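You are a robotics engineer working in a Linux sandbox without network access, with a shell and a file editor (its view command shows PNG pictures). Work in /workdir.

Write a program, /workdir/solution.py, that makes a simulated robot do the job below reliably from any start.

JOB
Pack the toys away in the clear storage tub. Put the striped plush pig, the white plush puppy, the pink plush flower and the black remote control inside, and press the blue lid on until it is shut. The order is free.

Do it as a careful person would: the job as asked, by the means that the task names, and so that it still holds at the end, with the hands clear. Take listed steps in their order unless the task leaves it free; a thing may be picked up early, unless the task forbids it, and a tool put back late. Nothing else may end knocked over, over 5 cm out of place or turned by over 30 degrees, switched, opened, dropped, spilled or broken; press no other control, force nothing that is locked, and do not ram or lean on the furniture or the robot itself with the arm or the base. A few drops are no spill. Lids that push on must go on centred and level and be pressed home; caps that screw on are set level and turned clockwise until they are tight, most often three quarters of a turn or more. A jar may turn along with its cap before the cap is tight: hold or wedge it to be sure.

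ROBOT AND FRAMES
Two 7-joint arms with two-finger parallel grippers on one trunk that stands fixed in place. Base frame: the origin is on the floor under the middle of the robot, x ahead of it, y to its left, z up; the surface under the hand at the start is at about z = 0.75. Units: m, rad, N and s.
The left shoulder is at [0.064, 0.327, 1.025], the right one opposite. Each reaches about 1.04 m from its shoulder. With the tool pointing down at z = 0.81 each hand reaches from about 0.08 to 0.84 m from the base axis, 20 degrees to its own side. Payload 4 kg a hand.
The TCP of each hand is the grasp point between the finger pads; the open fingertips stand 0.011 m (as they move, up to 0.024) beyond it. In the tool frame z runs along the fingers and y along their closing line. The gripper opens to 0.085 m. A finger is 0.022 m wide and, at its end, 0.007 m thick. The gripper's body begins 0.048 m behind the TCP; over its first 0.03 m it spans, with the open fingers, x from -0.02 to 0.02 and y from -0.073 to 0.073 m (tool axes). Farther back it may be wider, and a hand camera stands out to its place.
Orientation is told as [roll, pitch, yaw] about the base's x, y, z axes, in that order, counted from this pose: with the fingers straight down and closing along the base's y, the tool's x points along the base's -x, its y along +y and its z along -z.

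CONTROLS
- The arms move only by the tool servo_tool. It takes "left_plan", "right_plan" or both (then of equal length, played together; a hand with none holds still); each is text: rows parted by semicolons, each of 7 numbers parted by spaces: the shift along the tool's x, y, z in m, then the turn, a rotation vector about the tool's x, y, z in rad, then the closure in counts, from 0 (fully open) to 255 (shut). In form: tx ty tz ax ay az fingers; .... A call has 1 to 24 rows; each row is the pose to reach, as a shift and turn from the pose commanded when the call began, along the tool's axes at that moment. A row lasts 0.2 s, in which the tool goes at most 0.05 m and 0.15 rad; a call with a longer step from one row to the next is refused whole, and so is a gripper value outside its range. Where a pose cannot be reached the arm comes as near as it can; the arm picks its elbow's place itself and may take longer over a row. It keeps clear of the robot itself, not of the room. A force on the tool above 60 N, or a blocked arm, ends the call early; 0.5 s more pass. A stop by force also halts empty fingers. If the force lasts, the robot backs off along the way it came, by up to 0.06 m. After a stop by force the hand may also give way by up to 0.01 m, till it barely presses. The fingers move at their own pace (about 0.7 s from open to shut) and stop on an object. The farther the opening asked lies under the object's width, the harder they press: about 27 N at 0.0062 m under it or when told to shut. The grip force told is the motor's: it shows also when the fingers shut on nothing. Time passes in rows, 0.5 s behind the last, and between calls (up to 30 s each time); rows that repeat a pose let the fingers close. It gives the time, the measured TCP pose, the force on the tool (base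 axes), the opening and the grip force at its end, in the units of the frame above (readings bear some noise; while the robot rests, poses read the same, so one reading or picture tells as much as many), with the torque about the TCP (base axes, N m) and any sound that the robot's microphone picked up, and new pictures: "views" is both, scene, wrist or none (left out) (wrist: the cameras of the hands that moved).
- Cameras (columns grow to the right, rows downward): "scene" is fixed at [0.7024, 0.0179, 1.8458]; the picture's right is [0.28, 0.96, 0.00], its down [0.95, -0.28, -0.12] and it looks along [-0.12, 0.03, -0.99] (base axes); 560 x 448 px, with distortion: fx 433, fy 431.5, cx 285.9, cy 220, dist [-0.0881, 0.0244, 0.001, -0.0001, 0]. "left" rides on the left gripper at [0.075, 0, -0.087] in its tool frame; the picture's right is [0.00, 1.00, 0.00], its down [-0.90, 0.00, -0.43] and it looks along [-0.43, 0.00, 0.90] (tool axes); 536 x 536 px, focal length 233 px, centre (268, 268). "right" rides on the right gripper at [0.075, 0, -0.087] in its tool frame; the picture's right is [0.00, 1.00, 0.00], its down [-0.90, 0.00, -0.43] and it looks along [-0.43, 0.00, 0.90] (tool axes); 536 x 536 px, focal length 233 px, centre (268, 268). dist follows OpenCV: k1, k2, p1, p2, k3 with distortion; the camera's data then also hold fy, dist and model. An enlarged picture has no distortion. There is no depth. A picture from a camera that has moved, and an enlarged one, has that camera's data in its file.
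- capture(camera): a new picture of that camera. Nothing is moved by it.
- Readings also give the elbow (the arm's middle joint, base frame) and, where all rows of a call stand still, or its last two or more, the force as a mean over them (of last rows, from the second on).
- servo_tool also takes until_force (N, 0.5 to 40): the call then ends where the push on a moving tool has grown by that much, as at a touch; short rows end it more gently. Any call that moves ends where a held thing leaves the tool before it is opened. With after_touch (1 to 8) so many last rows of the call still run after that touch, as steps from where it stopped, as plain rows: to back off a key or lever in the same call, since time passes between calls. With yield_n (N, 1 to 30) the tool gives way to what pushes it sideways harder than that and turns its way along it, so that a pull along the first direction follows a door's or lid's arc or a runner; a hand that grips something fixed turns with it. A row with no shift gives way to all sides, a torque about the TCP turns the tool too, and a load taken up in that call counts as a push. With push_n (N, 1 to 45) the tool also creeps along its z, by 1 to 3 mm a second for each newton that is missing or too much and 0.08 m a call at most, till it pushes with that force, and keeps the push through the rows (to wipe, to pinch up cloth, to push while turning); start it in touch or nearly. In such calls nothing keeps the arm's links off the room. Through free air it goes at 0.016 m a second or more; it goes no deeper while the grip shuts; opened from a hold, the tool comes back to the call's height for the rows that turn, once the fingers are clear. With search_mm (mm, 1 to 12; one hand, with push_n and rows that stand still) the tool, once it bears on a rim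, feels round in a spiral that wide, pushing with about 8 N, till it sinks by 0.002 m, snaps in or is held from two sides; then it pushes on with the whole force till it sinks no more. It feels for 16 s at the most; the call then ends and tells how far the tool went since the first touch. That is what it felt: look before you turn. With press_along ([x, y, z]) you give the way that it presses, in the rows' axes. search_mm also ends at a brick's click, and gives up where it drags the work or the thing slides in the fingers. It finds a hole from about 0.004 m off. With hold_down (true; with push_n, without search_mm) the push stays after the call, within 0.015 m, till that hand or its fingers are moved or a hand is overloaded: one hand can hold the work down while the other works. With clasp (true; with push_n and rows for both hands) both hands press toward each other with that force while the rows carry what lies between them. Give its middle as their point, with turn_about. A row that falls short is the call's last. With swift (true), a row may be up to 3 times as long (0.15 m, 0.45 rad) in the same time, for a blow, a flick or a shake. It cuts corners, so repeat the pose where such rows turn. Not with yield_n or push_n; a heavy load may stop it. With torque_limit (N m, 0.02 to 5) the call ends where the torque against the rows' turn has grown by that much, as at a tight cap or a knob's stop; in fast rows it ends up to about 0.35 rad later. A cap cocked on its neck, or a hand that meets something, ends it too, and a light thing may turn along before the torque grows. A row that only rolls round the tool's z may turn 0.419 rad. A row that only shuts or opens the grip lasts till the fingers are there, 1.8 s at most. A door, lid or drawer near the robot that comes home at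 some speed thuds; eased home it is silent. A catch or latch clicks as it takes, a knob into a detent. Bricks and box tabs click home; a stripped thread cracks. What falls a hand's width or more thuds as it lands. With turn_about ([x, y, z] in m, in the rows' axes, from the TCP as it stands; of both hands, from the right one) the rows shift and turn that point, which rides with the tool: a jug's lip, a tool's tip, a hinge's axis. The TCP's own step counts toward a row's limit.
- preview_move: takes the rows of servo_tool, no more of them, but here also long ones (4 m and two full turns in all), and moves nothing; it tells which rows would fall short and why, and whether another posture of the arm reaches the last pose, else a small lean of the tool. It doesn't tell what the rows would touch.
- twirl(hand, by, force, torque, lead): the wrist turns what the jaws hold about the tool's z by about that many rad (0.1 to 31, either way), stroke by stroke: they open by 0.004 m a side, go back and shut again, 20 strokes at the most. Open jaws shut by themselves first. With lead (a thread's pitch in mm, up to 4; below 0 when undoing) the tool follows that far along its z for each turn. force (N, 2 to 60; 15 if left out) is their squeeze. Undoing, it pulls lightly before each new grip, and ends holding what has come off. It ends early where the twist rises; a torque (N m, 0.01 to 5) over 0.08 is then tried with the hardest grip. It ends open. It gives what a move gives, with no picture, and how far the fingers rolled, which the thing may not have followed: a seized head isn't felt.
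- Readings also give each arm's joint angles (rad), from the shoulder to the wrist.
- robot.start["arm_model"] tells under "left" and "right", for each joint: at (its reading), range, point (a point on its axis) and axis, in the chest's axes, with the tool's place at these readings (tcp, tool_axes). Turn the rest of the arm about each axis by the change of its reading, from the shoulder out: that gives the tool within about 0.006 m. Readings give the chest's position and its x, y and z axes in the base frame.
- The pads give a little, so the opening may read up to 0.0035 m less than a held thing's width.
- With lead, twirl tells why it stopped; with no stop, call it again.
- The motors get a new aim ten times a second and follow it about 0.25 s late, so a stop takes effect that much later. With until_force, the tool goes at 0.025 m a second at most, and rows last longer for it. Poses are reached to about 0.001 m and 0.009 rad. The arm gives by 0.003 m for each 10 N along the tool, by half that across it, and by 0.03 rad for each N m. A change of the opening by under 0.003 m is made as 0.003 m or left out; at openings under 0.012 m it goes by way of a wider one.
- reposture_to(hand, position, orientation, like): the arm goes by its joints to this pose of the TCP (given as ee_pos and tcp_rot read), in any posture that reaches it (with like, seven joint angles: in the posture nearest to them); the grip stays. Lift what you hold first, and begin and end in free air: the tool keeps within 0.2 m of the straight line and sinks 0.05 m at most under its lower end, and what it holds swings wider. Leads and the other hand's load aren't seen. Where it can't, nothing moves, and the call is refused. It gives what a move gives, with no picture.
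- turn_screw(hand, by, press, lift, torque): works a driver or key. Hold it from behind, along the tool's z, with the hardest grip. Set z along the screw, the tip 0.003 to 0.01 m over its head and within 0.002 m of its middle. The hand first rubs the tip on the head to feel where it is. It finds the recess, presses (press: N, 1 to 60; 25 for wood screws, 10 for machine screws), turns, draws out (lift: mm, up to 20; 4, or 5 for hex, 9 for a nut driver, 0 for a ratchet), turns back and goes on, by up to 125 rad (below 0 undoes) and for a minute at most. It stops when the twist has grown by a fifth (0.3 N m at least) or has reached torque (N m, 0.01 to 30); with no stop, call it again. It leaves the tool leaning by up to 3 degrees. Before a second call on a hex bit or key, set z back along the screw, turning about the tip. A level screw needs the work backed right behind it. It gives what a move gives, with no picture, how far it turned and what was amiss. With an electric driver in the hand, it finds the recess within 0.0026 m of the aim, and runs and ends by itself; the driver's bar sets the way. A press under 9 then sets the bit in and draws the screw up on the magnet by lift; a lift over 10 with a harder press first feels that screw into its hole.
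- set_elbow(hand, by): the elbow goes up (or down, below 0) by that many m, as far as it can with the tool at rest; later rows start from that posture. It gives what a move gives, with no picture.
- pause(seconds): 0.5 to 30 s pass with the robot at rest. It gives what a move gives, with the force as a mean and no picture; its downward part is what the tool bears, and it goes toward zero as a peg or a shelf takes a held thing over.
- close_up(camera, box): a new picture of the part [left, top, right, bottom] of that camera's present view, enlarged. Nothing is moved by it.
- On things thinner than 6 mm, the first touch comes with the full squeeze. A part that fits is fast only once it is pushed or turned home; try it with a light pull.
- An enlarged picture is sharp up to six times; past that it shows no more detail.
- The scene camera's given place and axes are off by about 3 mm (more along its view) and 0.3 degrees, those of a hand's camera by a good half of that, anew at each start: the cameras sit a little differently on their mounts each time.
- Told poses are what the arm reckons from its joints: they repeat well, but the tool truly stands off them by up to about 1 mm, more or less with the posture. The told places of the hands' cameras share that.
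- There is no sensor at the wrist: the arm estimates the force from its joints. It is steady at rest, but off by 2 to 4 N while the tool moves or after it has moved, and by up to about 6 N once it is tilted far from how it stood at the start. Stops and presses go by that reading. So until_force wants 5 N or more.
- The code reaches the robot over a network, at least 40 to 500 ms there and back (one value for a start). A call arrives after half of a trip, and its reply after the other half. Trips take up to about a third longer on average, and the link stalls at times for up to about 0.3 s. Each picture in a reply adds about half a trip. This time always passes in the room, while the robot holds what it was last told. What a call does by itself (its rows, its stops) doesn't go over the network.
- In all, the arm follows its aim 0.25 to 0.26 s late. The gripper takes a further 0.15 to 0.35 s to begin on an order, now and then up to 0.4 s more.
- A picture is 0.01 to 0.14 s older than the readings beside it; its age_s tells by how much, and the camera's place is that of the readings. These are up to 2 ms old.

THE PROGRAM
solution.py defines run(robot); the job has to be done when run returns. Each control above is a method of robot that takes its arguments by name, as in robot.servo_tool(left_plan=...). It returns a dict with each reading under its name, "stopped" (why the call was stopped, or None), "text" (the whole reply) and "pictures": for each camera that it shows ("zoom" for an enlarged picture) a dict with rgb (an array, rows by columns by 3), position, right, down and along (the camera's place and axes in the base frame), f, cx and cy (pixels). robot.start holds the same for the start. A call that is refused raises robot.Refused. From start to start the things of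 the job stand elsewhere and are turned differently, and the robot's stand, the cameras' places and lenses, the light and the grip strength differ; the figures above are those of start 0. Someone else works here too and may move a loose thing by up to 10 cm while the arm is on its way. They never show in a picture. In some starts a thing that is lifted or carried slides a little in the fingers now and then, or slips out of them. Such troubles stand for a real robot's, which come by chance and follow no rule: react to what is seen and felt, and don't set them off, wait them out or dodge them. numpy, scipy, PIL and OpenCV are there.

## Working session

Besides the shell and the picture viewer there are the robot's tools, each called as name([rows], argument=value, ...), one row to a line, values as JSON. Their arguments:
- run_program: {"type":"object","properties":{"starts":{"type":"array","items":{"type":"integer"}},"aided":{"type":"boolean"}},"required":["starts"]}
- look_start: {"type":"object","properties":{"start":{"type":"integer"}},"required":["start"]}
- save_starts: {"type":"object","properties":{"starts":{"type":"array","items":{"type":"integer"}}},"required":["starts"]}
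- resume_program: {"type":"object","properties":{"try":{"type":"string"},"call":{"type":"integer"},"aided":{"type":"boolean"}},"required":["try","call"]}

Start 0 reads:
time: 0.0
left_ee_pos: [0.3889, 0.2448, 1.127]
left_tcp_rot: [0.0, -0.003, -0.002]
left_contact_force: [0.0, 0.0, 0.0]
left_ft_torque: [0.0, 0.0, 0.0]
left_gripper_width: 0.0852
left_finger_force: 0.0
left_joint angles: [2.218, -0.518, 1.319, 1.567, 0.508, 1.696, 2.278]
left_elbow: [0.1909, 0.4858, 1.393]
right_ee_pos: [0.4449, -0.1169, 1.0816]
right_tcp_rot: [0.0, 0.002, -0.001]
right_contact_force: [0.0, 0.0, 0.0]
right_ft_torque: [0.0, 0.0, 0.0]
right_gripper_width: 0.0852
right_finger_force: 0.0
right_joint angles: [0.197, 0.346, -0.45, 1.36, 0.148, 1.471, 2.503]
right_elbow: [0.1979, -0.3091, 1.4221]
chest position: [-0.0, 0.0001, 1.0248]
chest axes: [[1.0, -0.0002, 0.0], [0.0002, 1.0, 0.0], [0.0, 0.0, 1.0]]
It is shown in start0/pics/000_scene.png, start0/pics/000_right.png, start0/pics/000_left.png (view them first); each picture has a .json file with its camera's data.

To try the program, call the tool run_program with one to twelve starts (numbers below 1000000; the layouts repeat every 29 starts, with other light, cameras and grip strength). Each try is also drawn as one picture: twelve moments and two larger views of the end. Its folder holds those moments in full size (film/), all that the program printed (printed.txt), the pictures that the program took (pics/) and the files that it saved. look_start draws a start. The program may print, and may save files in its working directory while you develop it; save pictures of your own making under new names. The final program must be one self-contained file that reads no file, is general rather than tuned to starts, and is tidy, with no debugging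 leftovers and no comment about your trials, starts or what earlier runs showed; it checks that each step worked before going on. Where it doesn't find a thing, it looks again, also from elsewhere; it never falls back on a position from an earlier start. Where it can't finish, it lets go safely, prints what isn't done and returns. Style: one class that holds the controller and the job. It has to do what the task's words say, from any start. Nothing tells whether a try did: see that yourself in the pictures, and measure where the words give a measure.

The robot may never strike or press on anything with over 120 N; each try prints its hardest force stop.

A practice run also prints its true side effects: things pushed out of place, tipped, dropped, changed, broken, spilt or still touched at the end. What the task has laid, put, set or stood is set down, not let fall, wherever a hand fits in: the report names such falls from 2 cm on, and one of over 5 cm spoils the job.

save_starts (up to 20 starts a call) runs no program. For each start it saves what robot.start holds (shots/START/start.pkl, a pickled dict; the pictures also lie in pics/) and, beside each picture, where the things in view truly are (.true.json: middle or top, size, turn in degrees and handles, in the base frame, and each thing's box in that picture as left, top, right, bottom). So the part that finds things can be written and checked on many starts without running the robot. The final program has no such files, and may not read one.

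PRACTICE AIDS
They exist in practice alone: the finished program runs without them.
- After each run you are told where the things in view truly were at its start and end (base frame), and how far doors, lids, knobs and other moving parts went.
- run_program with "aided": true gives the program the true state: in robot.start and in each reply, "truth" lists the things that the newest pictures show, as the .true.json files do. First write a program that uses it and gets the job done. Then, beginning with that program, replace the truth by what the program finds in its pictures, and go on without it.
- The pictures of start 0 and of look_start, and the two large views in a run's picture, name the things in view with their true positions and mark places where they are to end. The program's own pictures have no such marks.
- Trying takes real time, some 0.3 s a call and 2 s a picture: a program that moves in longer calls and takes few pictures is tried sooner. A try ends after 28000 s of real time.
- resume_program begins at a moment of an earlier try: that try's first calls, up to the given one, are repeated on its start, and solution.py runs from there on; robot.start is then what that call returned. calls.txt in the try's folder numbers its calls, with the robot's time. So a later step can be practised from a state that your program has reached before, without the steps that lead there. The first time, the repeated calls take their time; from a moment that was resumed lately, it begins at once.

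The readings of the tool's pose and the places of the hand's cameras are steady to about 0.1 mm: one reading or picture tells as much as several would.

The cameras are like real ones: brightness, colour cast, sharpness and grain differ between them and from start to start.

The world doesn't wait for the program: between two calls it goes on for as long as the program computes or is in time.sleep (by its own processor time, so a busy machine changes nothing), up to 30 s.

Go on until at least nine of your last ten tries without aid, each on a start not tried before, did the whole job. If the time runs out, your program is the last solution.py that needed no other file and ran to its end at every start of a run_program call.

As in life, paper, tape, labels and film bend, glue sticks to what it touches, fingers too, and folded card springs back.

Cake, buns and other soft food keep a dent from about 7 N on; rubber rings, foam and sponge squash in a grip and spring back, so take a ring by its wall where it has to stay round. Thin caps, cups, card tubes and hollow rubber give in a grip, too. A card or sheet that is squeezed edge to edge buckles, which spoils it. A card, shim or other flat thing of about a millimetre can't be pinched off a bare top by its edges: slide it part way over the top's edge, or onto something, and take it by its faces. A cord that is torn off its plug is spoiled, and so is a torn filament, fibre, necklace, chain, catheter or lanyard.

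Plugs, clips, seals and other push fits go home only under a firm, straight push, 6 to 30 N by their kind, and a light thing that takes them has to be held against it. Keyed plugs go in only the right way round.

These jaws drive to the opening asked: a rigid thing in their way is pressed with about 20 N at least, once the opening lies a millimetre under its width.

```bash
cd /workdir; ls -laR . | head -50; cat start0/pics/*.json; nproc; free -g; python3 -c "import cv2, numpy, scipy; print(cv2.__version__, numpy.__version__, scipy.__version__)"; pip list 2>/dev/null
```

```text
.:
total 16
drwxr-xr-x  4 agent agent 4096 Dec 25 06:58 .
drwxr-xr-x 22 root  root  4096 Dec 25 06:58 ..
drwxr-xr-x  2 agent agent 4096 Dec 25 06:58 pics
drwxr-xr-x  3 agent agent 4096 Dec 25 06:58 start0

./pics:
total 8
drwxr-xr-x 2 agent agent 4096 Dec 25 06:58 .
drwxr-xr-x 4 agent agent 4096 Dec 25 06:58 ..

./start0:
total 12
drwxr-xr-x 3 agent agent 4096 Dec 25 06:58 .
drwxr-xr-x 4 agent agent 4096 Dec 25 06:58 ..
drwxr-xr-x 2 agent agent 4096 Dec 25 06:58 pics

./start0/pics:
total 1164
drwxr-xr-x 2 agent agent   4096 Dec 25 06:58 .
drwxr-xr-x 3 agent agent   4096 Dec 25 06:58 ..
-rw-r--r-- 1 agent agent    194 Jan  1  1970 000_left.json
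-rw-r--r-- 1 agent agent 402835 Jan  1  1970 000_left.png
-rw-r--r-- 1 agent agent    195 Jan  1  1970 000_right.json
-rw-r--r-- 1 agent agent 389728 Jan  1  1970 000_right.png
-rw-r--r-- 1 agent agent    275 Jan  1  1970 000_scene.json
-rw-r--r-- 1 agent agent 372375 Jan  1  1970 000_scene.png
{"position": [0.3134, 0.2444, 1.2135], "right": [0.0002, 1.0, -0.0], "down": [0.9011, -0.0002, 0.4336], "along": [0.4336, -0.0001, -0.9011], "f": 233.3, "cx": 268.0, "cy": 268.0, "age_s": 0.041}{"position": [0.3698, -0.1175, 1.1684], "right": [0.0011, 1.0, -0.0005], "down": [0.903, -0.0008, 0.4298], "along": [0.4298, -0.0009, -0.903], "f": 233.3, "cx": 268.0, "cy": 268.0, "age_s": 0.04}{"position": [0.7024, 0.0179, 1.8458], "right": [0.2783, 0.9605, 0.0], "down": [0.9534, -0.2762, -0.1217], "along": [-0.1169, 0.0339, -0.9926], "f": 433.0, "cx": 285.9, "cy": 220.0, "fy": 431.5, "dist": [-0.0881, 0.0244, 0.001, -0.0001, 0], "model": "radial", "age_s": 0.045}2
               total        used        free      shared  buff/cache   available
Mem:               3           0           3           0           0           3
Swap:              0           0           0
4.12.0 2.3.5 1.16.1
```

View /workdir/start0/pics/000_scene.png

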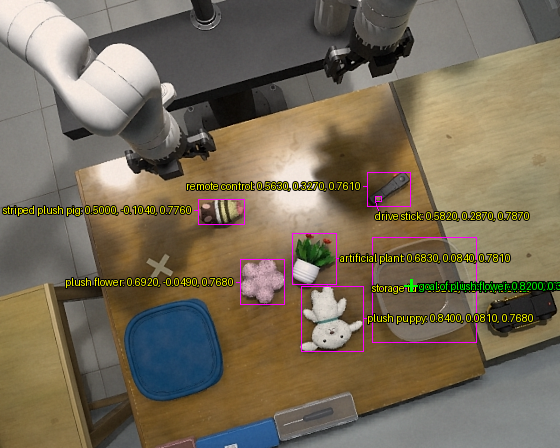

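View /workdir/start0/pics/000_right.png

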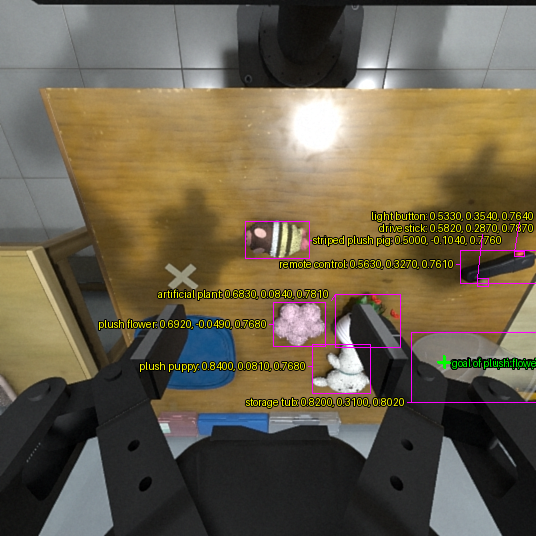

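View /workdir/start0/pics/000_left.png

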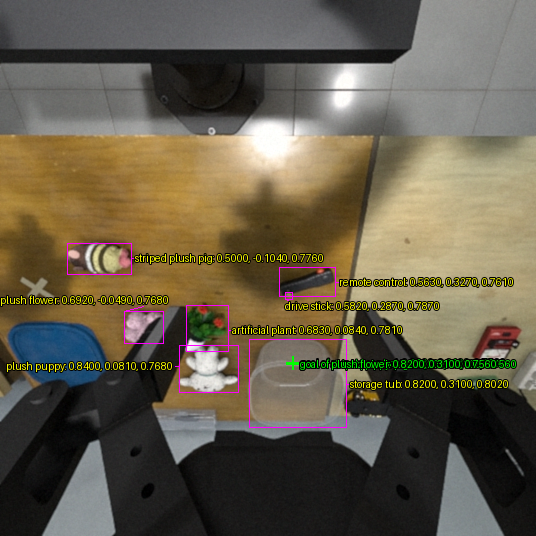

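save_starts(starts=[0,1,2,3,4,5,6,7,8,9,10,11,12,13,14,15,16,17,18,19])

```text
shots/0: start.pkl, pics/000_scene.true.json, pics/000_right.true.json, pics/000_left.true.json
shots/1: start.pkl, pics/000_scene.true.json, pics/000_right.true.json, pics/000_left.true.json
shots/2: start.pkl, pics/000_scene.true.json, pics/000_right.true.json, pics/000_left.true.json
shots/3: start.pkl, pics/000_scene.true.json, pics/000_right.true.json, pics/000_left.true.json
shots/4: start.pkl, pics/000_scene.true.json, pics/000_right.true.json, pics/000_left.true.json
shots/5: start.pkl, pics/000_scene.true.json, pics/000_right.true.json, pics/000_left.true.json
shots/6: start.pkl, pics/000_scene.true.json, pics/000_right.true.json, pics/000_left.true.json
shots/7: start.pkl, pics/000_scene.true.json, pics/000_right.true.json, pics/000_left.true.json
shots/8: start.pkl, pics/000_scene.true.json, pics/000_right.true.json, pics/000_left.true.json
shots/9: start.pkl, pics/000_scene.true.json, pics/000_right.true.json, pics/000_left.true.json
shots/10: start.pkl, pics/000_scene.true.json, pics/000_right.true.json, pics/000_left.true.json
shots/11: start.pkl, pics/000_scene.true.json, pics/000_right.true.json, pics/000_left.true.json
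shots/12: start.pkl, pics/000_scene.true.json, pics/000_right.true.json, pics/000_left.true.json
shots/13: start.pkl, pics/000_scene.true.json, pics/000_right.true.json, pics/000_left.true.json
shots/14: start.pkl, pics/000_scene.true.json, pics/000_right.true.json, pics/000_left.true.json
shots/15: start.pkl, pics/000_scene.true.json, pics/000_right.true.json, pics/000_left.true.json
shots/16: start.pkl, pics/000_scene.true.json, pics/000_right.true.json, pics/000_left.true.json
shots/17: start.pkl, pics/000_scene.true.json, pics/000_right.true.json, pics/000_left.true.json
shots/18: start.pkl, pics/000_scene.true.json, pics/000_right.true.json, pics/000_left.true.json
shots/19: start.pkl, pics/000_scene.true.json, pics/000_right.true.json, pics/000_left.true.json
```

```bash
cd /workdir; ls -la shots/0 shots/0/pics; cat shots/0/pics/000_scene.true.json; echo; python3 -c "
import pickle
s=pickle.load(open('shots/0/start.pkl','rb'))
for k,v in s.items():
    if k=='pictures':
        for c,p in v.items(): print(c,{a:(b if a!='rgb' else b.shape) for a,b in p.items()})
    else: print(k,':',v)
"; python3 -m pip list 2>/dev/null; python3 -c "import sklearn" ; python3 -c "import torch"; python3 -c "import matplotlib"; python3 --version; which gcc g++ cc
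```

```text
shots/0:
total 2436
drwxr-xr-x  3 agent agent    4096 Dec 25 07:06 .
drwxr-xr-x 22 agent agent    4096 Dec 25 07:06 ..
drwxr-xr-x  2 agent agent    4096 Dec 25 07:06 pics
-rw-r--r--  1 agent agent 2481205 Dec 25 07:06 start.pkl

shots/0/pics:
total 1196
drwxr-xr-x 2 agent agent   4096 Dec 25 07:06 .
drwxr-xr-x 3 agent agent   4096 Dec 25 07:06 ..
-rw-r--r-- 1 agent agent    194 Jan  1  1970 000_left.json
-rw-r--r-- 1 agent agent 415460 Jan  1  1970 000_left.png
-rw-r--r-- 1 agent agent   1623 Jan  1  1970 000_left.true.json
-rw-r--r-- 1 agent agent    195 Jan  1  1970 000_right.json
-rw-r--r-- 1 agent agent 394669 Jan  1  1970 000_right.png
-rw-r--r-- 1 agent agent   1653 Jan  1  1970 000_right.true.json
-rw-r--r-- 1 agent agent    275 Jan  1  1970 000_scene.json
-rw-r--r-- 1 agent agent 374518 Jan  1  1970 000_scene.png
-rw-r--r-- 1 agent agent   1624 Jan  1  1970 000_scene.true.json
{"time_s": 0.0, "things": [{"name": "remote control", "centre": [0.563, 0.327, 0.761], "size": [0.12, 0.032, 0.023], "yaw": -70.0, "tilt": 0, "foot_top_z": [0.75, 0.773], "box": [367, 172, 410, 206]}, {"name": "storage tub", "top": [0.82, 0.31, 0.753], "size": [0.148, 0.148], "yaw": -90.0}, {"name": "striped plush pig", "centre": [0.5, -0.104, 0.776], "corners": [[0.525, -0.071, 0.776], [0.496, -0.049, 0.767], [0.477, -0.141, 0.777], [0.506, -0.153, 0.785]], "top_z": 0.803, "box": [198, 199, 244, 224]}, {"name": "storage tub", "centre": [0.82, 0.31, 0.802], "size": [0.217, 0.217, 0.104], "yaw": -90.0, "tilt": 0, "foot_top_z": [0.75, 0.854], "box": [372, 237, 476, 342]}, {"name": "plush puppy", "centre": [0.84, 0.081, 0.768], "corners": [[0.888, 0.116, 0.777], [0.764, 0.112, 0.761], [0.762, 0.06, 0.76], [0.884, 0.039, 0.776]], "top_z": 0.794, "box": [301, 286, 363, 351]}, {"name":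 "plush flower", "centre": [0.692, -0.049, 0.768], "corners": [[0.75, -0.055, 0.769], [0.701, 0.006, 0.769], [0.644, -0.068, 0.768], [0.696, -0.102, 0.765]], "top_z": 0.786, "box": [240, 259, 284, 304]}, {"name": "drive stick", "centre": [0.582, 0.287, 0.787], "moves": "turns", "axis": [0.94, 0.34, 0.0], "pivot": [0.582, 0.287, 0.771], "now": -0.0, "shut_open": [0.0, 25.0], "box": [375, 196, 381, 201]}, {"name": "light button", "centre": [0.533, 0.354, 0.764], "moves": "slides", "axis": [0.94, 0.34, 0.0], "now": -0.0, "shut_open": [0.0, 0.003]}, {"name": "artificial plant", "centre": [0.683, 0.084, 0.781], "size": [0.114, 0.075, 0.114], "yaw": -129.0, "tilt": 88, "foot_top_z": [0.727, 0.834], "box": [292, 233, 336, 284]}]}
stopped : None
text : time: 0.0
left_ee_pos: [0.3889, 0.2448, 1.127]
left_tcp_rot: [0.0, -0.003, -0.002]
left_contact_force: [0.0, 0.0, 0.0]
left_ft_torque: [0.0, 0.0, 0.0]
left_gripper_width: 0.0852
left_finger_force: 0.0
left_joint angles: [2.218, -0.518, 1.319, 1.567, 0.508, 1.696, 2.278]
left_elbow: [0.1909, 0.4858, 1.393]
right_ee_pos: [0.4449, -0.1169, 1.0816]
right_tcp_rot: [0.0, 0.002, -0.001]
right_contact_force: [0.0, 0.0, 0.0]
right_ft_torque: [0.0, 0.0, 0.0]
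right_gripper_width: 0.0852
right_finger_force: 0.0
right_joint angles: [0.197, 0.346, -0.45, 1.36, 0.148, 1.471, 2.503]
right_elbow: [0.1979, -0.3091, 1.4221]
chest position: [-0.0, 0.0001, 1.0248]
chest axes: [[1.0, -0.0002, 0.0], [0.0002, 1.0, 0.0], [0.0, 0.0, 1.0]]
time : 0.0
left_ee_pos : [0.3889, 0.2448, 1.127]
left_tcp_rot : [0.0, -0.003, -0.002]
left_contact_force : [0.0, 0.0, 0.0]
left_ft_torque : [0.0, 0.0, 0.0]
left_gripper_width : 0.0852
left_finger_force : 0.0
left_joint angles : [2.218, -0.518, 1.319, 1.567, 0.508, 1.696, 2.278]
left_elbow : [0.1909, 0.4858, 1.393]
right_ee_pos : [0.4449, -0.1169, 1.0816]
right_tcp_rot : [0.0, 0.002, -0.001]
right_contact_force : [0.0, 0.0, 0.0]
right_ft_torque : [0.0, 0.0, 0.0]
right_gripper_width : 0.0852
right_finger_force : 0.0
right_joint angles : [0.197, 0.346, -0.45, 1.36, 0.148, 1.471, 2.503]
right_elbow : [0.1979, -0.3091, 1.4221]
chest position : [-0.0, 0.0001, 1.0248]
chest axes : [[1.0, -0.0002, 0.0], [0.0002, 1.0, 0.0], [0.0, 0.0, 1.0]]
scene {'position': array([0.7024, 0.0179, 1.8458]), 'right': array([0.2783, 0.9605, 0.    ]), 'down': array([ 0.9534, -0.2762, -0.1217]), 'along': array([-0.1169,  0.0339, -0.9926]), 'f': 433.0, 'cx': 285.9, 'cy': 220.0, 'fy': 431.5, 'dist': array([-0.0881,  0.0244,  0.001 , -0.0001,  0.    ]), 'model': 'radial', 'age_s': 0.045, 'rgb': (448, 560, 3)}
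right {'position': array([ 0.3698, -0.1175,  1.1684]), 'right': array([ 1.1e-03,  1.0e+00, -5.0e-04]), 'down': array([ 9.030e-01, -8.000e-04,  4.298e-01]), 'along': array([ 4.298e-01, -9.000e-04, -9.030e-01]), 'f': 233.3, 'cx': 268.0, 'cy': 268.0, 'age_s': 0.04, 'rgb': (536, 536, 3)}
left {'position': array([0.3134, 0.2444, 1.2135]), 'right': array([ 2.e-04,  1.e+00, -0.e+00]), 'down': array([ 9.011e-01, -2.000e-04,  4.336e-01]), 'along': array([ 4.336e-01, -1.000e-04, -9.011e-01]), 'f': 233.3, 'cx': 268.0, 'cy': 268.0, 'age_s': 0.041, 'rgb': (536, 536, 3)}
arm_model : {'left': {'at': [2.21796, -0.51819, 1.3186, 1.56678, 0.50737, 1.69629, 2.27731], 'range': [[-3.05433, 3.05433], [-2.19911, 2.19911], [-3.05433, 3.05433], [0.03491, 2.53073], [-3.05433, 3.05433], [-2.04204, 2.04204], [-3.05433, 3.05433]], 'point': [[0.06, 0.33, -0.1284], [0.0643, 0.3268, 0.0], [0.1322, 0.406, 0.1828], [0.1905, 0.4858, 0.3686], [0.32, 0.3251, 0.3981], [0.388, 0.245, 0.4116], [0.3884, 0.2449, 0.2441]], 'axis': [[0.0, 0.0, -1.0], [0.7978, -0.603, 0.0], [0.2986, 0.3951, 0.8688], [0.7063, 0.5207, -0.4796], [0.643, -0.7553, 0.127], [0.7612, 0.6485, 0.0027], [0.0032, 0.0004, -1.0]], 'slides': [False, False, False, False, False, False, False], 'tcp': [0.3889, 0.245, 0.1021], 'tool_axes': [[-1.0, 0.0008, -0.0032], [0.0008, 1.0, 0.0004], [0.0032, 0.0004, -1.0]]}, 'right': {'at': [0.19652, 0.34488, -0.44977, 1.35944, 0.14765, 1.47114, 2.50228], 'range': [[-3.05433, 3.05433], [-2.19911, 2.19911], [-3.05433, 3.05433], [0.03491, 2.53073], [-3.05433, 3.05433], [-2.04204, 2.04204], [-3.05433, 3.05433]], 'point': [[0.06, -0.33, -0.1284], [0.0611, -0.3353, 0.0], [0.1321, -0.3276, 0.198], [0.1982, -0.3086, 0.3969], [0.3611, -0.18, 0.3769], [0.4456, -0.1171, 0.3663], [0.4453, -0.1169, 0.1989]], 'axis': [[0.0,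 0.0, 1.0], [-0.1953, 0.9807, 0.0], [-0.3316, -0.066, -0.9411], [-0.5772, 0.8033, 0.147], [-0.7992, -0.5926, 0.1003], [-0.5956, 0.8033, 0.0007], [0.0011, 0.0, 1.0]], 'slides': [False, False, False, False, False, False, False], 'tcp': [0.4452, -0.1169, 0.0568], 'tool_axes': [[-1.0, 0.0014, 0.0011], [0.0014, 1.0, 0.0], [-0.0011, 0.0, -1.0]]}}
Python 3.13.15Traceback (most recent call last):
  File "<string>", line 1, in <module>
    import sklearn
ModuleNotFoundError: No module named 'sklearn'
Traceback (most recent call last):
  File "<string>", line 1, in <module>
    import torch
ModuleNotFoundError: No module named 'torch'
Traceback (most recent call last):
  File "<string>", line 1, in <module>
    import matplotlib
ModuleNotFoundError: No module named 'matplotlib'
which: no gcc in (/usr/local/sbin:/usr/local/bin:/usr/sbin:/usr/bin:/sbin:/bin)
which: no g++ in (/usr/local/sbin:/usr/local/bin:/usr/sbin:/usr/bin:/sbin:/bin)
which: no cc in (/usr/local/sbin:/usr/local/bin:/usr/sbin:/usr/bin:/sbin:/bin)
```

```bash
cd /workdir; mkdir -p dev v; cat > dev/common.py <<'E'
import pickle, json, numpy as np, cv2
def load(s):
    return pickle.load(open(f'/workdir/shots/{s}/start.pkl','rb'))
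def truth(s):
    out={}
    for c in ('right','left','scene'):
        for t in json.load(open(f'/workdir/shots/{s}/pics/000_{c}.true.json'))['things']:
            if t['name']=='storage tub' and 'top' in t: continue
            out[t['name']]=t
    return out
def montage(ims,cols,path,labels=None):
    h=max(i.shape[0] for i in ims); w=max(i.shape[1] for i in ims)
    rows=(len(ims)+cols-1)//cols
    M=np.zeros((rows*h,cols*w,3),np.uint8)
    for k,i in enumerate(ims):
        if i.ndim==2: i=np.dstack([i]*3)
        i=np.ascontiguousarray(i).copy()
        if labels: cv2.putText(i,str(labels[k]),(4,18),0,0.6,(255,255,0),2)
        M[k//cols*h:k//cols*h+i.shape[0],k%cols*w:k%cols*w+i.shape[1]]=i
    cv2.imwrite(path,M[...,::-1])
E
cd dev; python3 -c "
from common import *
for a in (0,6,12):
  ss=list(range(a,min(a+(6 if a<12 else 8),20)))
  montage([load(s)['pictures']['scene']['rgb'] for s in ss],3,f'../v/sc{a}.png',ss)
for s in range(20):
  t=truth(s); print(s, {k[-8:]:(v.get('centre')) for k,v in t.items() if k not in ('drive stick','light button')})
"
```

```text
0 {' control': [0.563, 0.327, 0.761], 'lush pig': [0.5, -0.104, 0.776], 'rage tub': [0.82, 0.31, 0.802], 'sh puppy': [0.84, 0.081, 0.768], 'h flower': [0.692, -0.049, 0.768], 'al plant': [0.683, 0.084, 0.781]}
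1 {' control': [0.48, 0.247, 0.761], 'lush pig': [0.45, -0.104, 0.776], 'rage tub': [0.728, 0.341, 0.802], 'sh puppy': [0.79, 0.081, 0.768], 'h flower': [0.642, -0.049, 0.768], 'al plant': [0.633, 0.084, 0.781]}
2 {' control': [0.396, 0.365, 0.761], 'lush pig': [0.45, -0.104, 0.776], 'rage tub': [0.612, 0.297, 0.802], 'sh puppy': [0.79, 0.081, 0.768], 'h flower': [0.642, -0.049, 0.768], 'al plant': [0.633, 0.084, 0.781]}
3 {' control': [0.352, -0.008, 0.761], 'lush pig': [0.45, -0.104, 0.776], 'rage tub': [0.677, 0.37, 0.802], 'sh puppy': [0.79, 0.081, 0.768], 'h flower': [0.642, -0.049, 0.768]}
4 {' control': [0.353, 0.207, 0.761], 'lush pig': [0.45, -0.104, 0.776], 'rage tub': [0.595, 0.482, 0.802], 'sh puppy': [0.79, 0.081, 0.768], 'h flower': [0.642, -0.049, 0.768]}
5 {' control': [0.269, 0.191, 0.761], 'lush pig': [0.4, -0.104, 0.776], 'rage tub': [0.539, 0.351, 0.802], 'sh puppy': [0.74, 0.081, 0.768], 'h flower': [0.592, -0.049, 0.768], 'al plant': [0.583, 0.084, 0.781]}
6 {' control': [0.316, 0.191, 0.761], 'lush pig': [0.45, -0.104, 0.776], 'rage tub': [0.617, 0.409, 0.802], 'sh puppy': [0.79, 0.081, 0.768], 'h flower': [0.642, -0.049, 0.768], 'al plant': [0.633, 0.084, 0.781]}
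7 {' control': [0.336, 0.385, 0.761], 'lush pig': [0.4, -0.104, 0.776], 'rage tub': [0.589, 0.372, 0.802], 'sh puppy': [0.74, 0.081, 0.768], 'h flower': [0.592, -0.049, 0.768], 'al plant': [0.583, 0.084, 0.781]}
8 {' control': [0.469, 0.166, 0.761], 'lush pig': [0.5, -0.154, 0.776], 'rage tub': [0.698, 0.371, 0.802], 'sh puppy': [0.84, 0.031, 0.768], 'h flower': [0.692, -0.099, 0.768]}
9 {' control': [0.324, 0.026, 0.761], 'lush pig': [0.5, -0.054, 0.776], 'rage tub': [0.756, 0.496, 0.802], 'sh puppy': [0.84, 0.131, 0.768], 'h flower': [0.692, 0.001, 0.768]}
10 {' control': [0.413, -0.038, 0.761], 'lush pig': [0.4, -0.154, 0.776], 'rage tub': [0.792, 0.284, 0.802], 'sh puppy': [0.74, 0.031, 0.768], 'h flower': [0.592, -0.099, 0.768], 'al plant': [0.583, 0.034, 0.781]}
11 {' control': [0.37, 0.127, 0.761], 'lush pig': [0.4, -0.054, 0.776], 'rage tub': [0.61, 0.368, 0.802], 'sh puppy': [0.74, 0.131, 0.768], 'h flower': [0.592, 0.001, 0.768], 'al plant': [0.583, 0.134, 0.781]}
12 {' control': [0.458, 0.076, 0.761], 'lush pig': [0.5, -0.054, 0.776], 'rage tub': [0.636, 0.429, 0.802], 'sh puppy': [0.84, 0.131, 0.768], 'h flower': [0.692, 0.001, 0.768]}
13 {' control': [0.269, 0.042, 0.761], 'lush pig': [0.45, -0.104, 0.776], 'rage tub': [0.643, 0.338, 0.802], 'sh puppy': [0.79, 0.081, 0.768], 'h flower': [0.642, -0.049, 0.768], 'al plant': [0.633, 0.084, 0.781]}
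14 {' control': [0.414, 0.236, 0.761], 'lush pig': [0.5, -0.104, 0.776], 'rage tub': [0.681, 0.457, 0.802], 'sh puppy': [0.84, 0.081, 0.768], 'h flower': [0.692, -0.049, 0.768]}
15 {' control': [0.208, -0.013, 0.761], 'lush pig': [0.4, -0.154, 0.776], 'rage tub': [0.528, 0.325, 0.802], 'sh puppy': [0.74, 0.031, 0.768], 'h flower': [0.592, -0.099, 0.768]}
16 {' control': [0.505, 0.324, 0.761], 'lush pig': [0.45, -0.154, 0.776], 'rage tub': [0.702, 0.309, 0.802], 'sh puppy': [0.79, 0.031, 0.768], 'h flower': [0.642, -0.099, 0.768]}
17 {' control': [0.322, -0.014, 0.761], 'lush pig': [0.45, -0.104, 0.776], 'rage tub': [0.685, 0.509, 0.802], 'sh puppy': [0.79, 0.081, 0.768], 'h flower': [0.642, -0.049, 0.768], 'al plant': [0.633, 0.084, 0.781]}
18 {' control': [0.263, 0.26, 0.761], 'lush pig': [0.45, -0.104, 0.776], 'rage tub': [0.61, 0.406, 0.802], 'sh puppy': [0.79, 0.081, 0.768], 'h flower': [0.642, -0.049, 0.768], 'al plant': [0.633, 0.084, 0.781]}
19 {' control': [0.364, -0.024, 0.761], 'lush pig': [0.45, -0.154, 0.776], 'rage tub': [0.563, 0.36, 0.802], 'sh puppy': [0.79, 0.031, 0.768], 'h flower': [0.642, -0.099, 0.768]}
```

View /workdir/v/sc0.png

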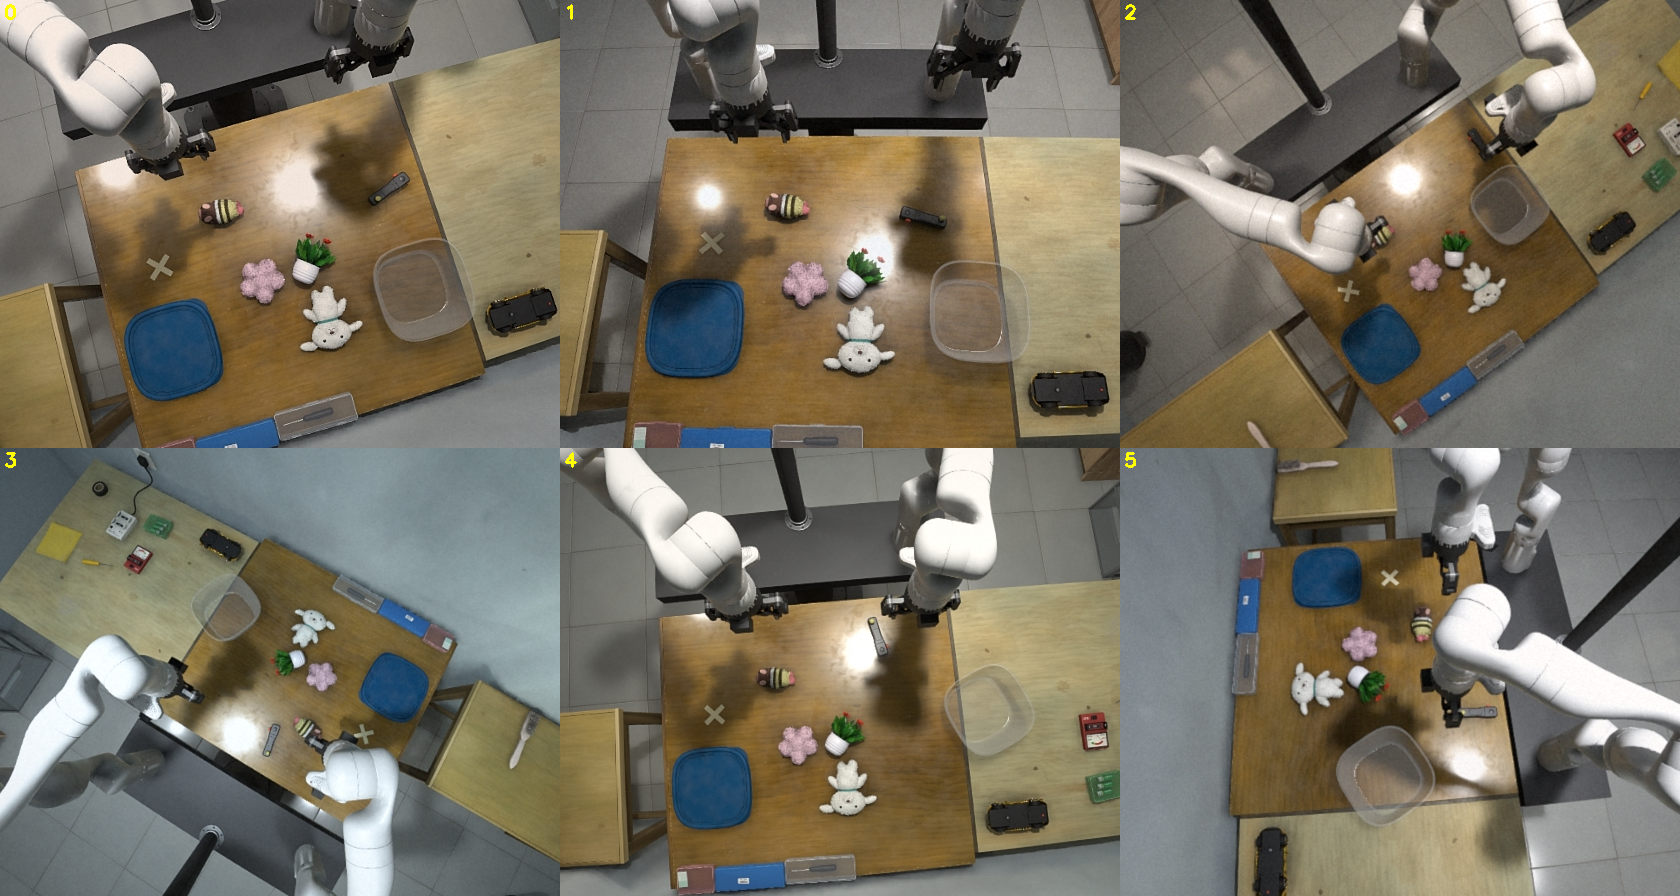

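View /workdir/v/sc6.png

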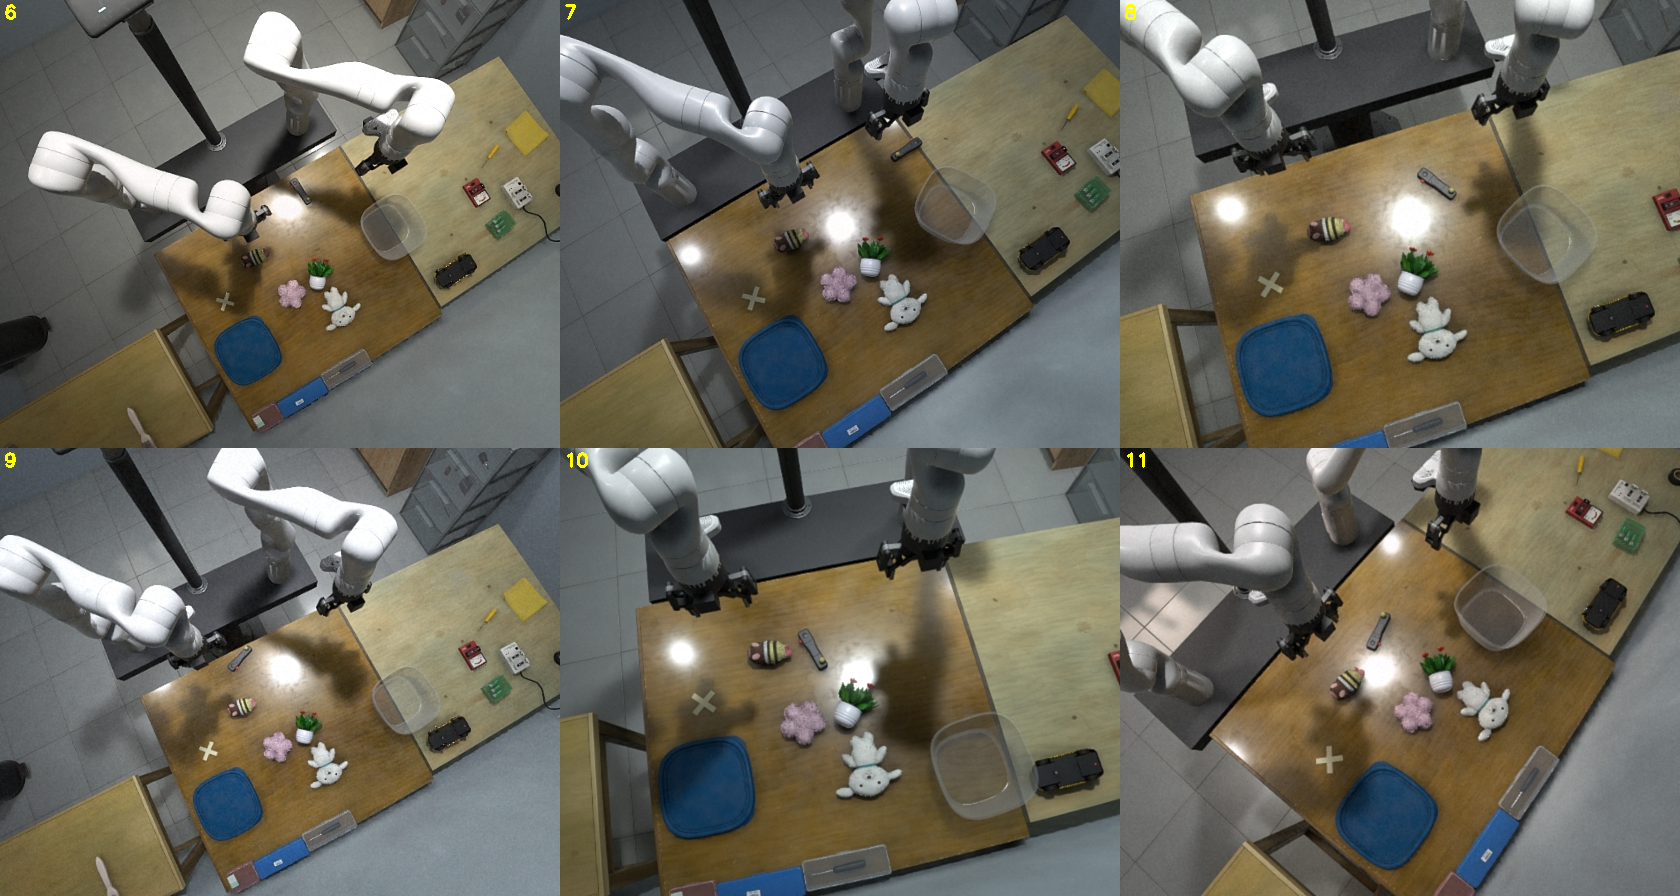

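View /workdir/v/sc12.png

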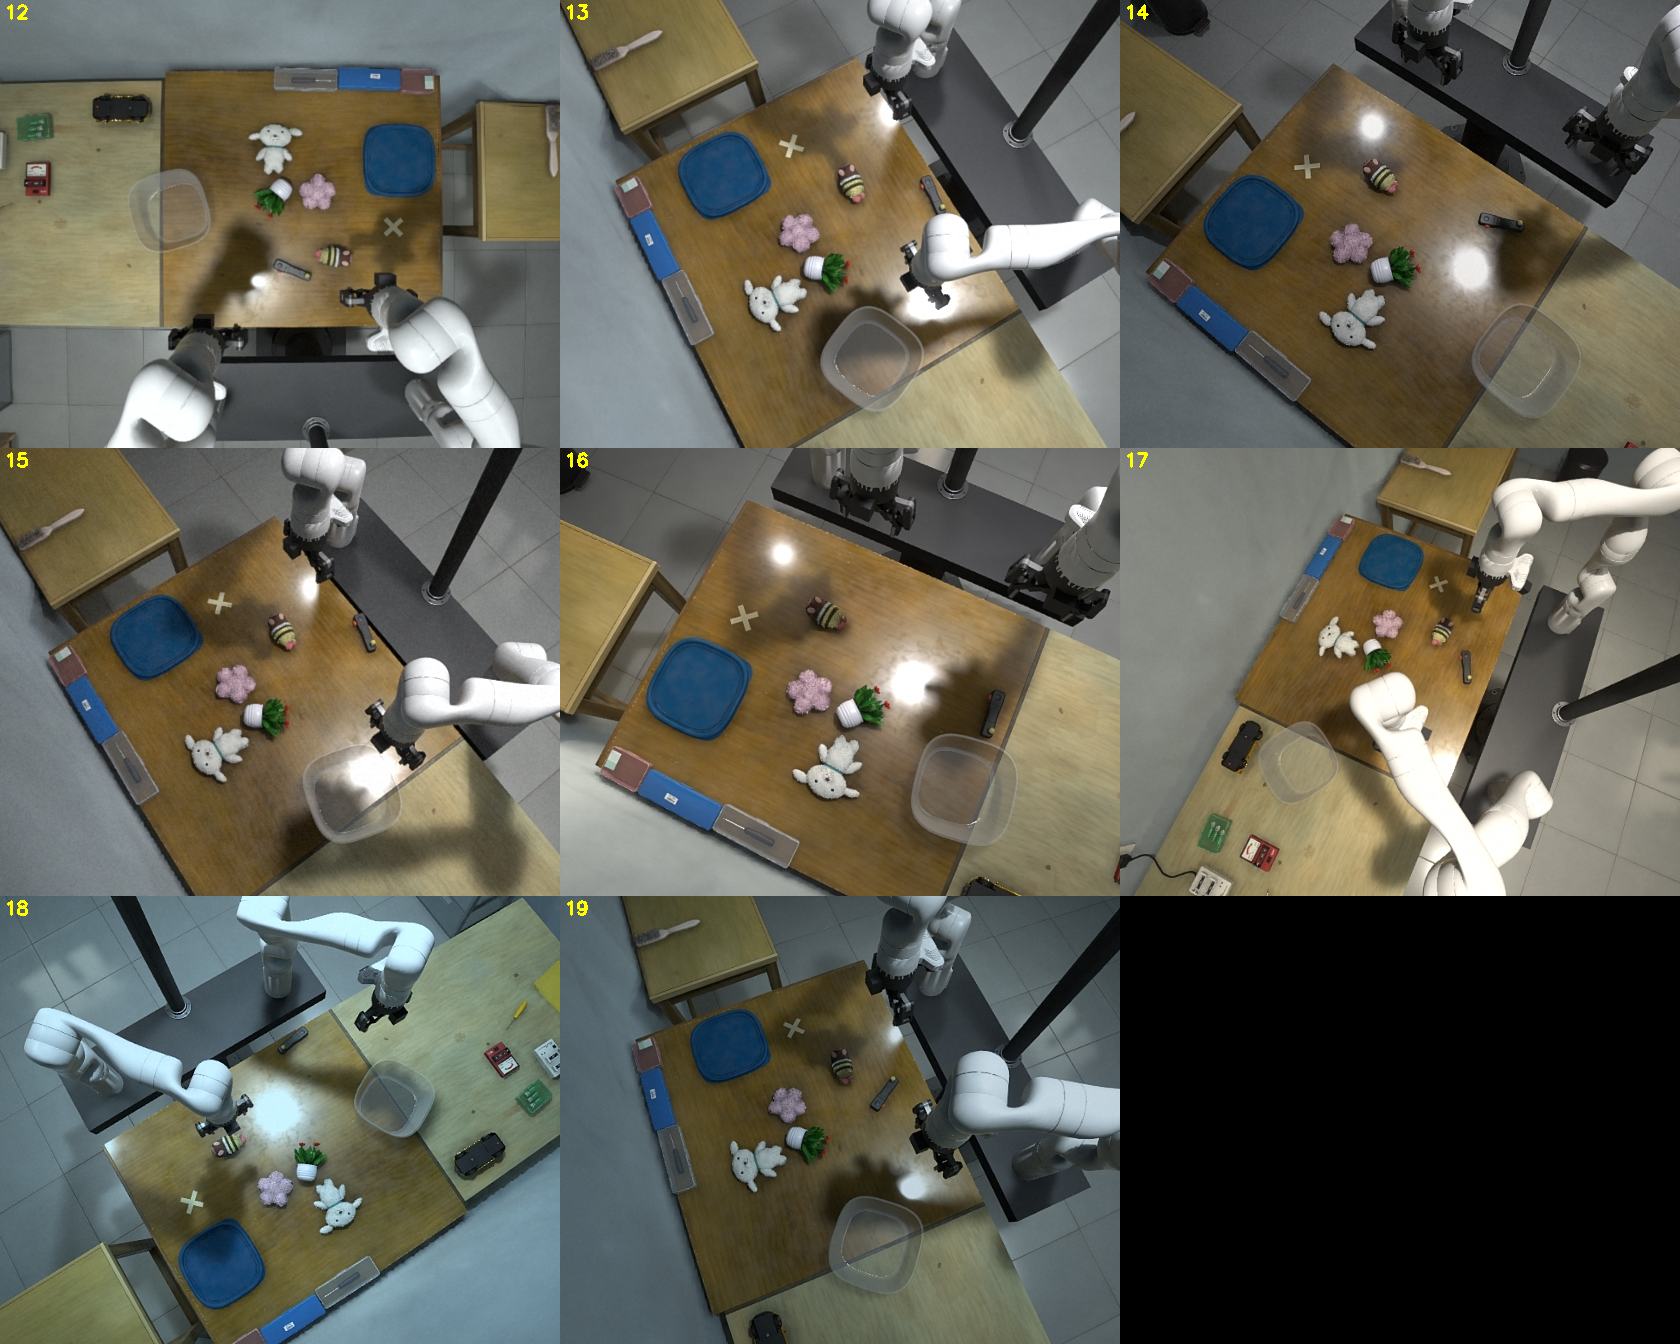

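```bash
cd /workdir; cat > dev/base.py <<'E'
import numpy as np, cv2, pickle
from scipy.spatial.transform import Rotation as Rot
DOWN = np.diag([-1.0, 1.0, -1.0])
def rpy(r=0,p=0,y=0): return Rot.from_euler('xyz',[r,p,y]).as_matrix() @ DOWN
def frame(z, y):
    z=np.array(z,float); z/=np.linalg.norm(z); y=np.array(y,float); y-=z*(y@z); y/=np.linalg.norm(y)
    return np.column_stack([np.cross(y,z),y,z])
class Base:
    def __init__(s, robot):
        s.robot=robot; s.last=robot.start; s.grip={'left':0,'right':0}; s.n=0
    def pose(s,h):
        return np.array(s.last[h+'_ee_pos'],float), rpy(*s.last[h+'_tcp_rot'])
    def rows(s,h,p,R,step=0.045,turn=0.14,grip=None,n=None):
        p0,R0=s.pose(h)
        d=R0.T@(np.array(p)-p0); a=Rot.from_matrix(R0.T@R).as_rotvec()
        n=n or max(1,int(np.ceil(max(np.linalg.norm(d)/step,np.linalg.norm(a)/turn))))
        g=s.grip[h] if grip is None else grip
        return [np.r_[d*k/n,a*k/n,g] for k in range(1,n+1)]
    def txt(s,rows): return '; '.join(' '.join(f'{v:.5f}' for v in r[:6])+f' {int(r[6])}' for r in rows)
    def move(s,h,p,R=None,step=0.045,grip=None,**kw):
        if R is None: R=s.pose(h)[1]
        if grip is not None: s.grip[h]=grip
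        for _ in range(6):
            rows=s.rows(h,p,R,step)
            s.last=s.robot.servo_tool(**{h+'_plan':s.txt(rows[:24])},**kw)
            if len(rows)<=24 or s.last['stopped']: break
        q,Q=s.pose(h)
        print(h,'to',np.round(p,4),'at',q,'ang err %.3f'%Rot.from_matrix(Q.T@R).magnitude(),'F',s.last[h+'_contact_force'],'w',s.last[h+'_gripper_width'],s.last['stopped'],'t',s.last['time'],s.last.get('sound',''))
        return s.last
    def close(s,h,g):
        s.grip[h]=g
        s.last=s.robot.servo_tool(**{h+'_plan':s.txt([np.r_[np.zeros(6),g]]*2)})
        print(h,'grip',g,'w',s.last[h+'_gripper_width'],s.last[h+'_finger_force'],'F',s.last[h+'_contact_force'])
    def snap(s,c,box=None):
        r=s.robot.capture(camera=c) if box is None else s.robot.close_up(camera=c,box=list(map(int,box)))
        return list(r['pictures'].values())[0]
def project(pic,P):
    P=np.asarray(P,float)-pic['position']
    z=P@pic['along']; x=P@pic['right']/z; y=P@pic['down']/z
    if pic.get('dist') is not None:
        k1,k2,p1,p2,k3=pic['dist']; r=x*x+y*y; g=1+k1*r+k2*r*r+k3*r**3
        x,y=x*g+2*p1*x*y+p2*(r+2*x*x),y*g+p1*(r+2*y*y)+2*p2*x*y
    return np.stack([pic['cx']+pic['f']*x,pic['cy']+pic.get('fy',pic['f'])*y],-1)
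def ray(pic,uv):
    uv=np.asarray(uv,float)
    x=(uv[...,0]-pic['cx'])/pic['f']; y=(uv[...,1]-pic['cy'])/pic.get('fy',pic['f'])
    if pic.get('dist') is not None:
        k1,k2,p1,p2,k3=pic['dist']; x0,y0=x,y
        for _ in range(8):
            r=x*x+y*y; g=1+k1*r+k2*r*r+k3*r**3
            x,y=(x0-2*p1*x*y-p2*(r+2*x*x))/g,(y0-p1*(r+2*y*y)-2*p2*x*y)/g
    return x[...,None]*pic['right']+y[...,None]*pic['down']+pic['along']
def onplane(pic,uv,z):
    d=ray(pic,uv); return pic['position']+d*((z-pic['position'][2])/d[...,2])[...,None]
E
cat > dev/mk.sh <<'E'
#!/bin/bash
cat /workdir/dev/base.py "$1" > /workdir/solution.py
E
chmod +x dev/mk.sh
cd dev; python3 -c "
from common import *
from base import *
for s in range(20):
  p=load(s)['pictures']['scene']; hsv=cv2.cvtColor(p['rgb'],cv2.COLOR_RGB2HSV)
  m=((hsv[...,0]>95)&(hsv[...,0]<115)&(hsv[...,1]>130)).astype(np.uint8)
  n,l,st,c=cv2.connectedComponentsWithStats(m); k=1+st[1:,4].argmax()
  pts=onplane(p,np.argwhere(l==k)[:,::-1],0.76)[:,:2]
  r=cv2.minAreaRect((pts*1000).astype(np.float32)); t=truth(s)
  print(s,np.round(r[0]),np.round(r[1]),round(r[2]), 'tub',t['storage tub']['centre'][:2],t['storage tub']['yaw'], 'rem',t['remote control']['yaw'], p['position'],p['f'])
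"
cat > e1.py <<'E'
def run(robot):
    b=Base(robot)
    print(robot.start.get('truth'))
    b.move('right',[0.62,-0.33,1.0],rpy())
    print(b.last['text'])
    b.move('left',[0.5,0.33,0.95],rpy())
    b.snap('left'); 
    sc=b.snap('scene')
    for c in ([0.82,-0.31,0.76],[0.82,0.31,0.8],[0.75,0.03,0.77]):
        u=project(sc,c); b.snap('scene',[u[0]-60,u[1]-60,u[0]+60,u[1]+60])
    b.move('right',[0.70,-0.32,0.92],rpy(0,-0.3,0)); b.snap('right')
    b.move('right',[0.66,-0.32,0.80],rpy(0,-0.6,0)); p=b.snap('right')
    u=project(p,[0.72,-0.32,0.76]); b.snap('right',[u[0]-100,u[1]-100,u[0]+100,u[1]+100])
    b.move('left',[0.54,0.33,0.86],rpy()); p=b.snap('left')
    u=project(p,[0.563,0.327,0.76]); b.snap('left',[u[0]-100,u[1]-100,u[0]+100,u[1]+100])
    b.move('left',[0.54,0.33,0.95],rpy())
    b.move('left',[0.72,0.31,1.0],rpy(0,-0.3,0)); b.snap('left')
    b.move('left',[0.64,0.31,0.88],rpy(0,-0.9,0)); b.snap('left')
E
./mk.sh e1.py
```

```text
0 [ 808. -304.] [227. 228.] 90 tub [0.82, 0.31] -90.0 rem -70.0 [0.7024 0.0179 1.8458] 433.0
1 [ 751. -317.] [225. 228.] 0 tub [0.728, 0.341] 175.0 rem 73.0 [0.8714 0.0409 1.7994] 435.7
2 [ 742. -315.] [224. 224.] 89 tub [0.612, 0.297] 93.0 rem -2.0 [ 0.5025 -0.0339  1.8788] 334.5
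3 [ 747. -305.] [226. 225.] 0 tub [0.677, 0.37] 69.0 rem -169.0 [ 0.4516 -0.0111  1.923 ] 317.7
4 [ 748. -309.] [226. 227.] 89 tub [0.595, 0.482] -65.0 rem -168.0 [0.5892 0.0935 1.9566] 412.2
5 [ 706. -310.] [228. 225.] 88 tub [0.539, 0.351] -150.0 rem -3.0 [0.4956 0.4225 1.8604] 386.4
6 [ 754. -308.] [226. 226.] 89 tub [0.617, 0.409] 2.0 rem 4.0 [0.4977 0.0181 1.9388] 297.5
7 [ 696. -306.] [226. 227.] 89 tub [0.589, 0.372] 28.0 rem -87.0 [ 0.6869 -0.0807  1.8655] 360.8
8 [ 802. -362.] [228. 228.] 0 tub [0.698, 0.371] -154.0 rem 34.0 [ 0.7897 -0.0302  1.9005] 435.3
9 [ 803. -258.] [226. 225.] 90 tub [0.756, 0.496] 5.0 rem 112.0 [0.6377 0.0705 1.943 ] 307.3
10 [ 704. -355.] [228. 227.] 89 tub [0.792, 0.284] 5.0 rem 18.0 [ 0.8019 -0.0307  1.8261] 433.6
11 [ 700. -264.] [227. 227.] 0 tub [0.61, 0.368] 82.0 rem 104.0 [ 0.6731 -0.1421  1.8188] 386.8
12 [ 804. -258.] [224. 225.] 89 tub [0.636, 0.429] -164.0 rem -112.0 [0.5986 0.1279 1.9096] 376.2
13 [ 754. -310.] [227. 227.] 89 tub [0.643, 0.338] 113.0 rem 82.0 [0.7179 0.3316 2.2355] 556.8
14 [ 794. -313.] [230. 229.] 89 tub [0.681, 0.457] -4.0 rem 113.0 [0.8276 0.2232 1.8842] 441.6
15 [ 685. -361.] [228. 227.] 89 tub [0.528, 0.325] -16.0 rem 72.0 [0.7648 0.39   2.2037] 556.8
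16 [ 750. -355.] [226. 225.] 89 tub [0.702, 0.309] -172.0 rem 5.0 [0.7724 0.057  1.8444] 454.6
17 [ 741. -307.] [225. 224.] 90 tub [0.685, 0.509] 148.0 rem 114.0 [0.3619 0.3985 1.9447] 351.0
18 [ 743. -314.] [230. 230.] 0 tub [0.61, 0.406] -64.0 rem -82.0 [ 0.7281 -0.0711  2.2691] 481.0
19 [ 754. -360.] [231. 229.] 90 tub [0.563, 0.36] 140.0 rem -148.0 [0.6307 0.3125 1.9072] 407.6
```

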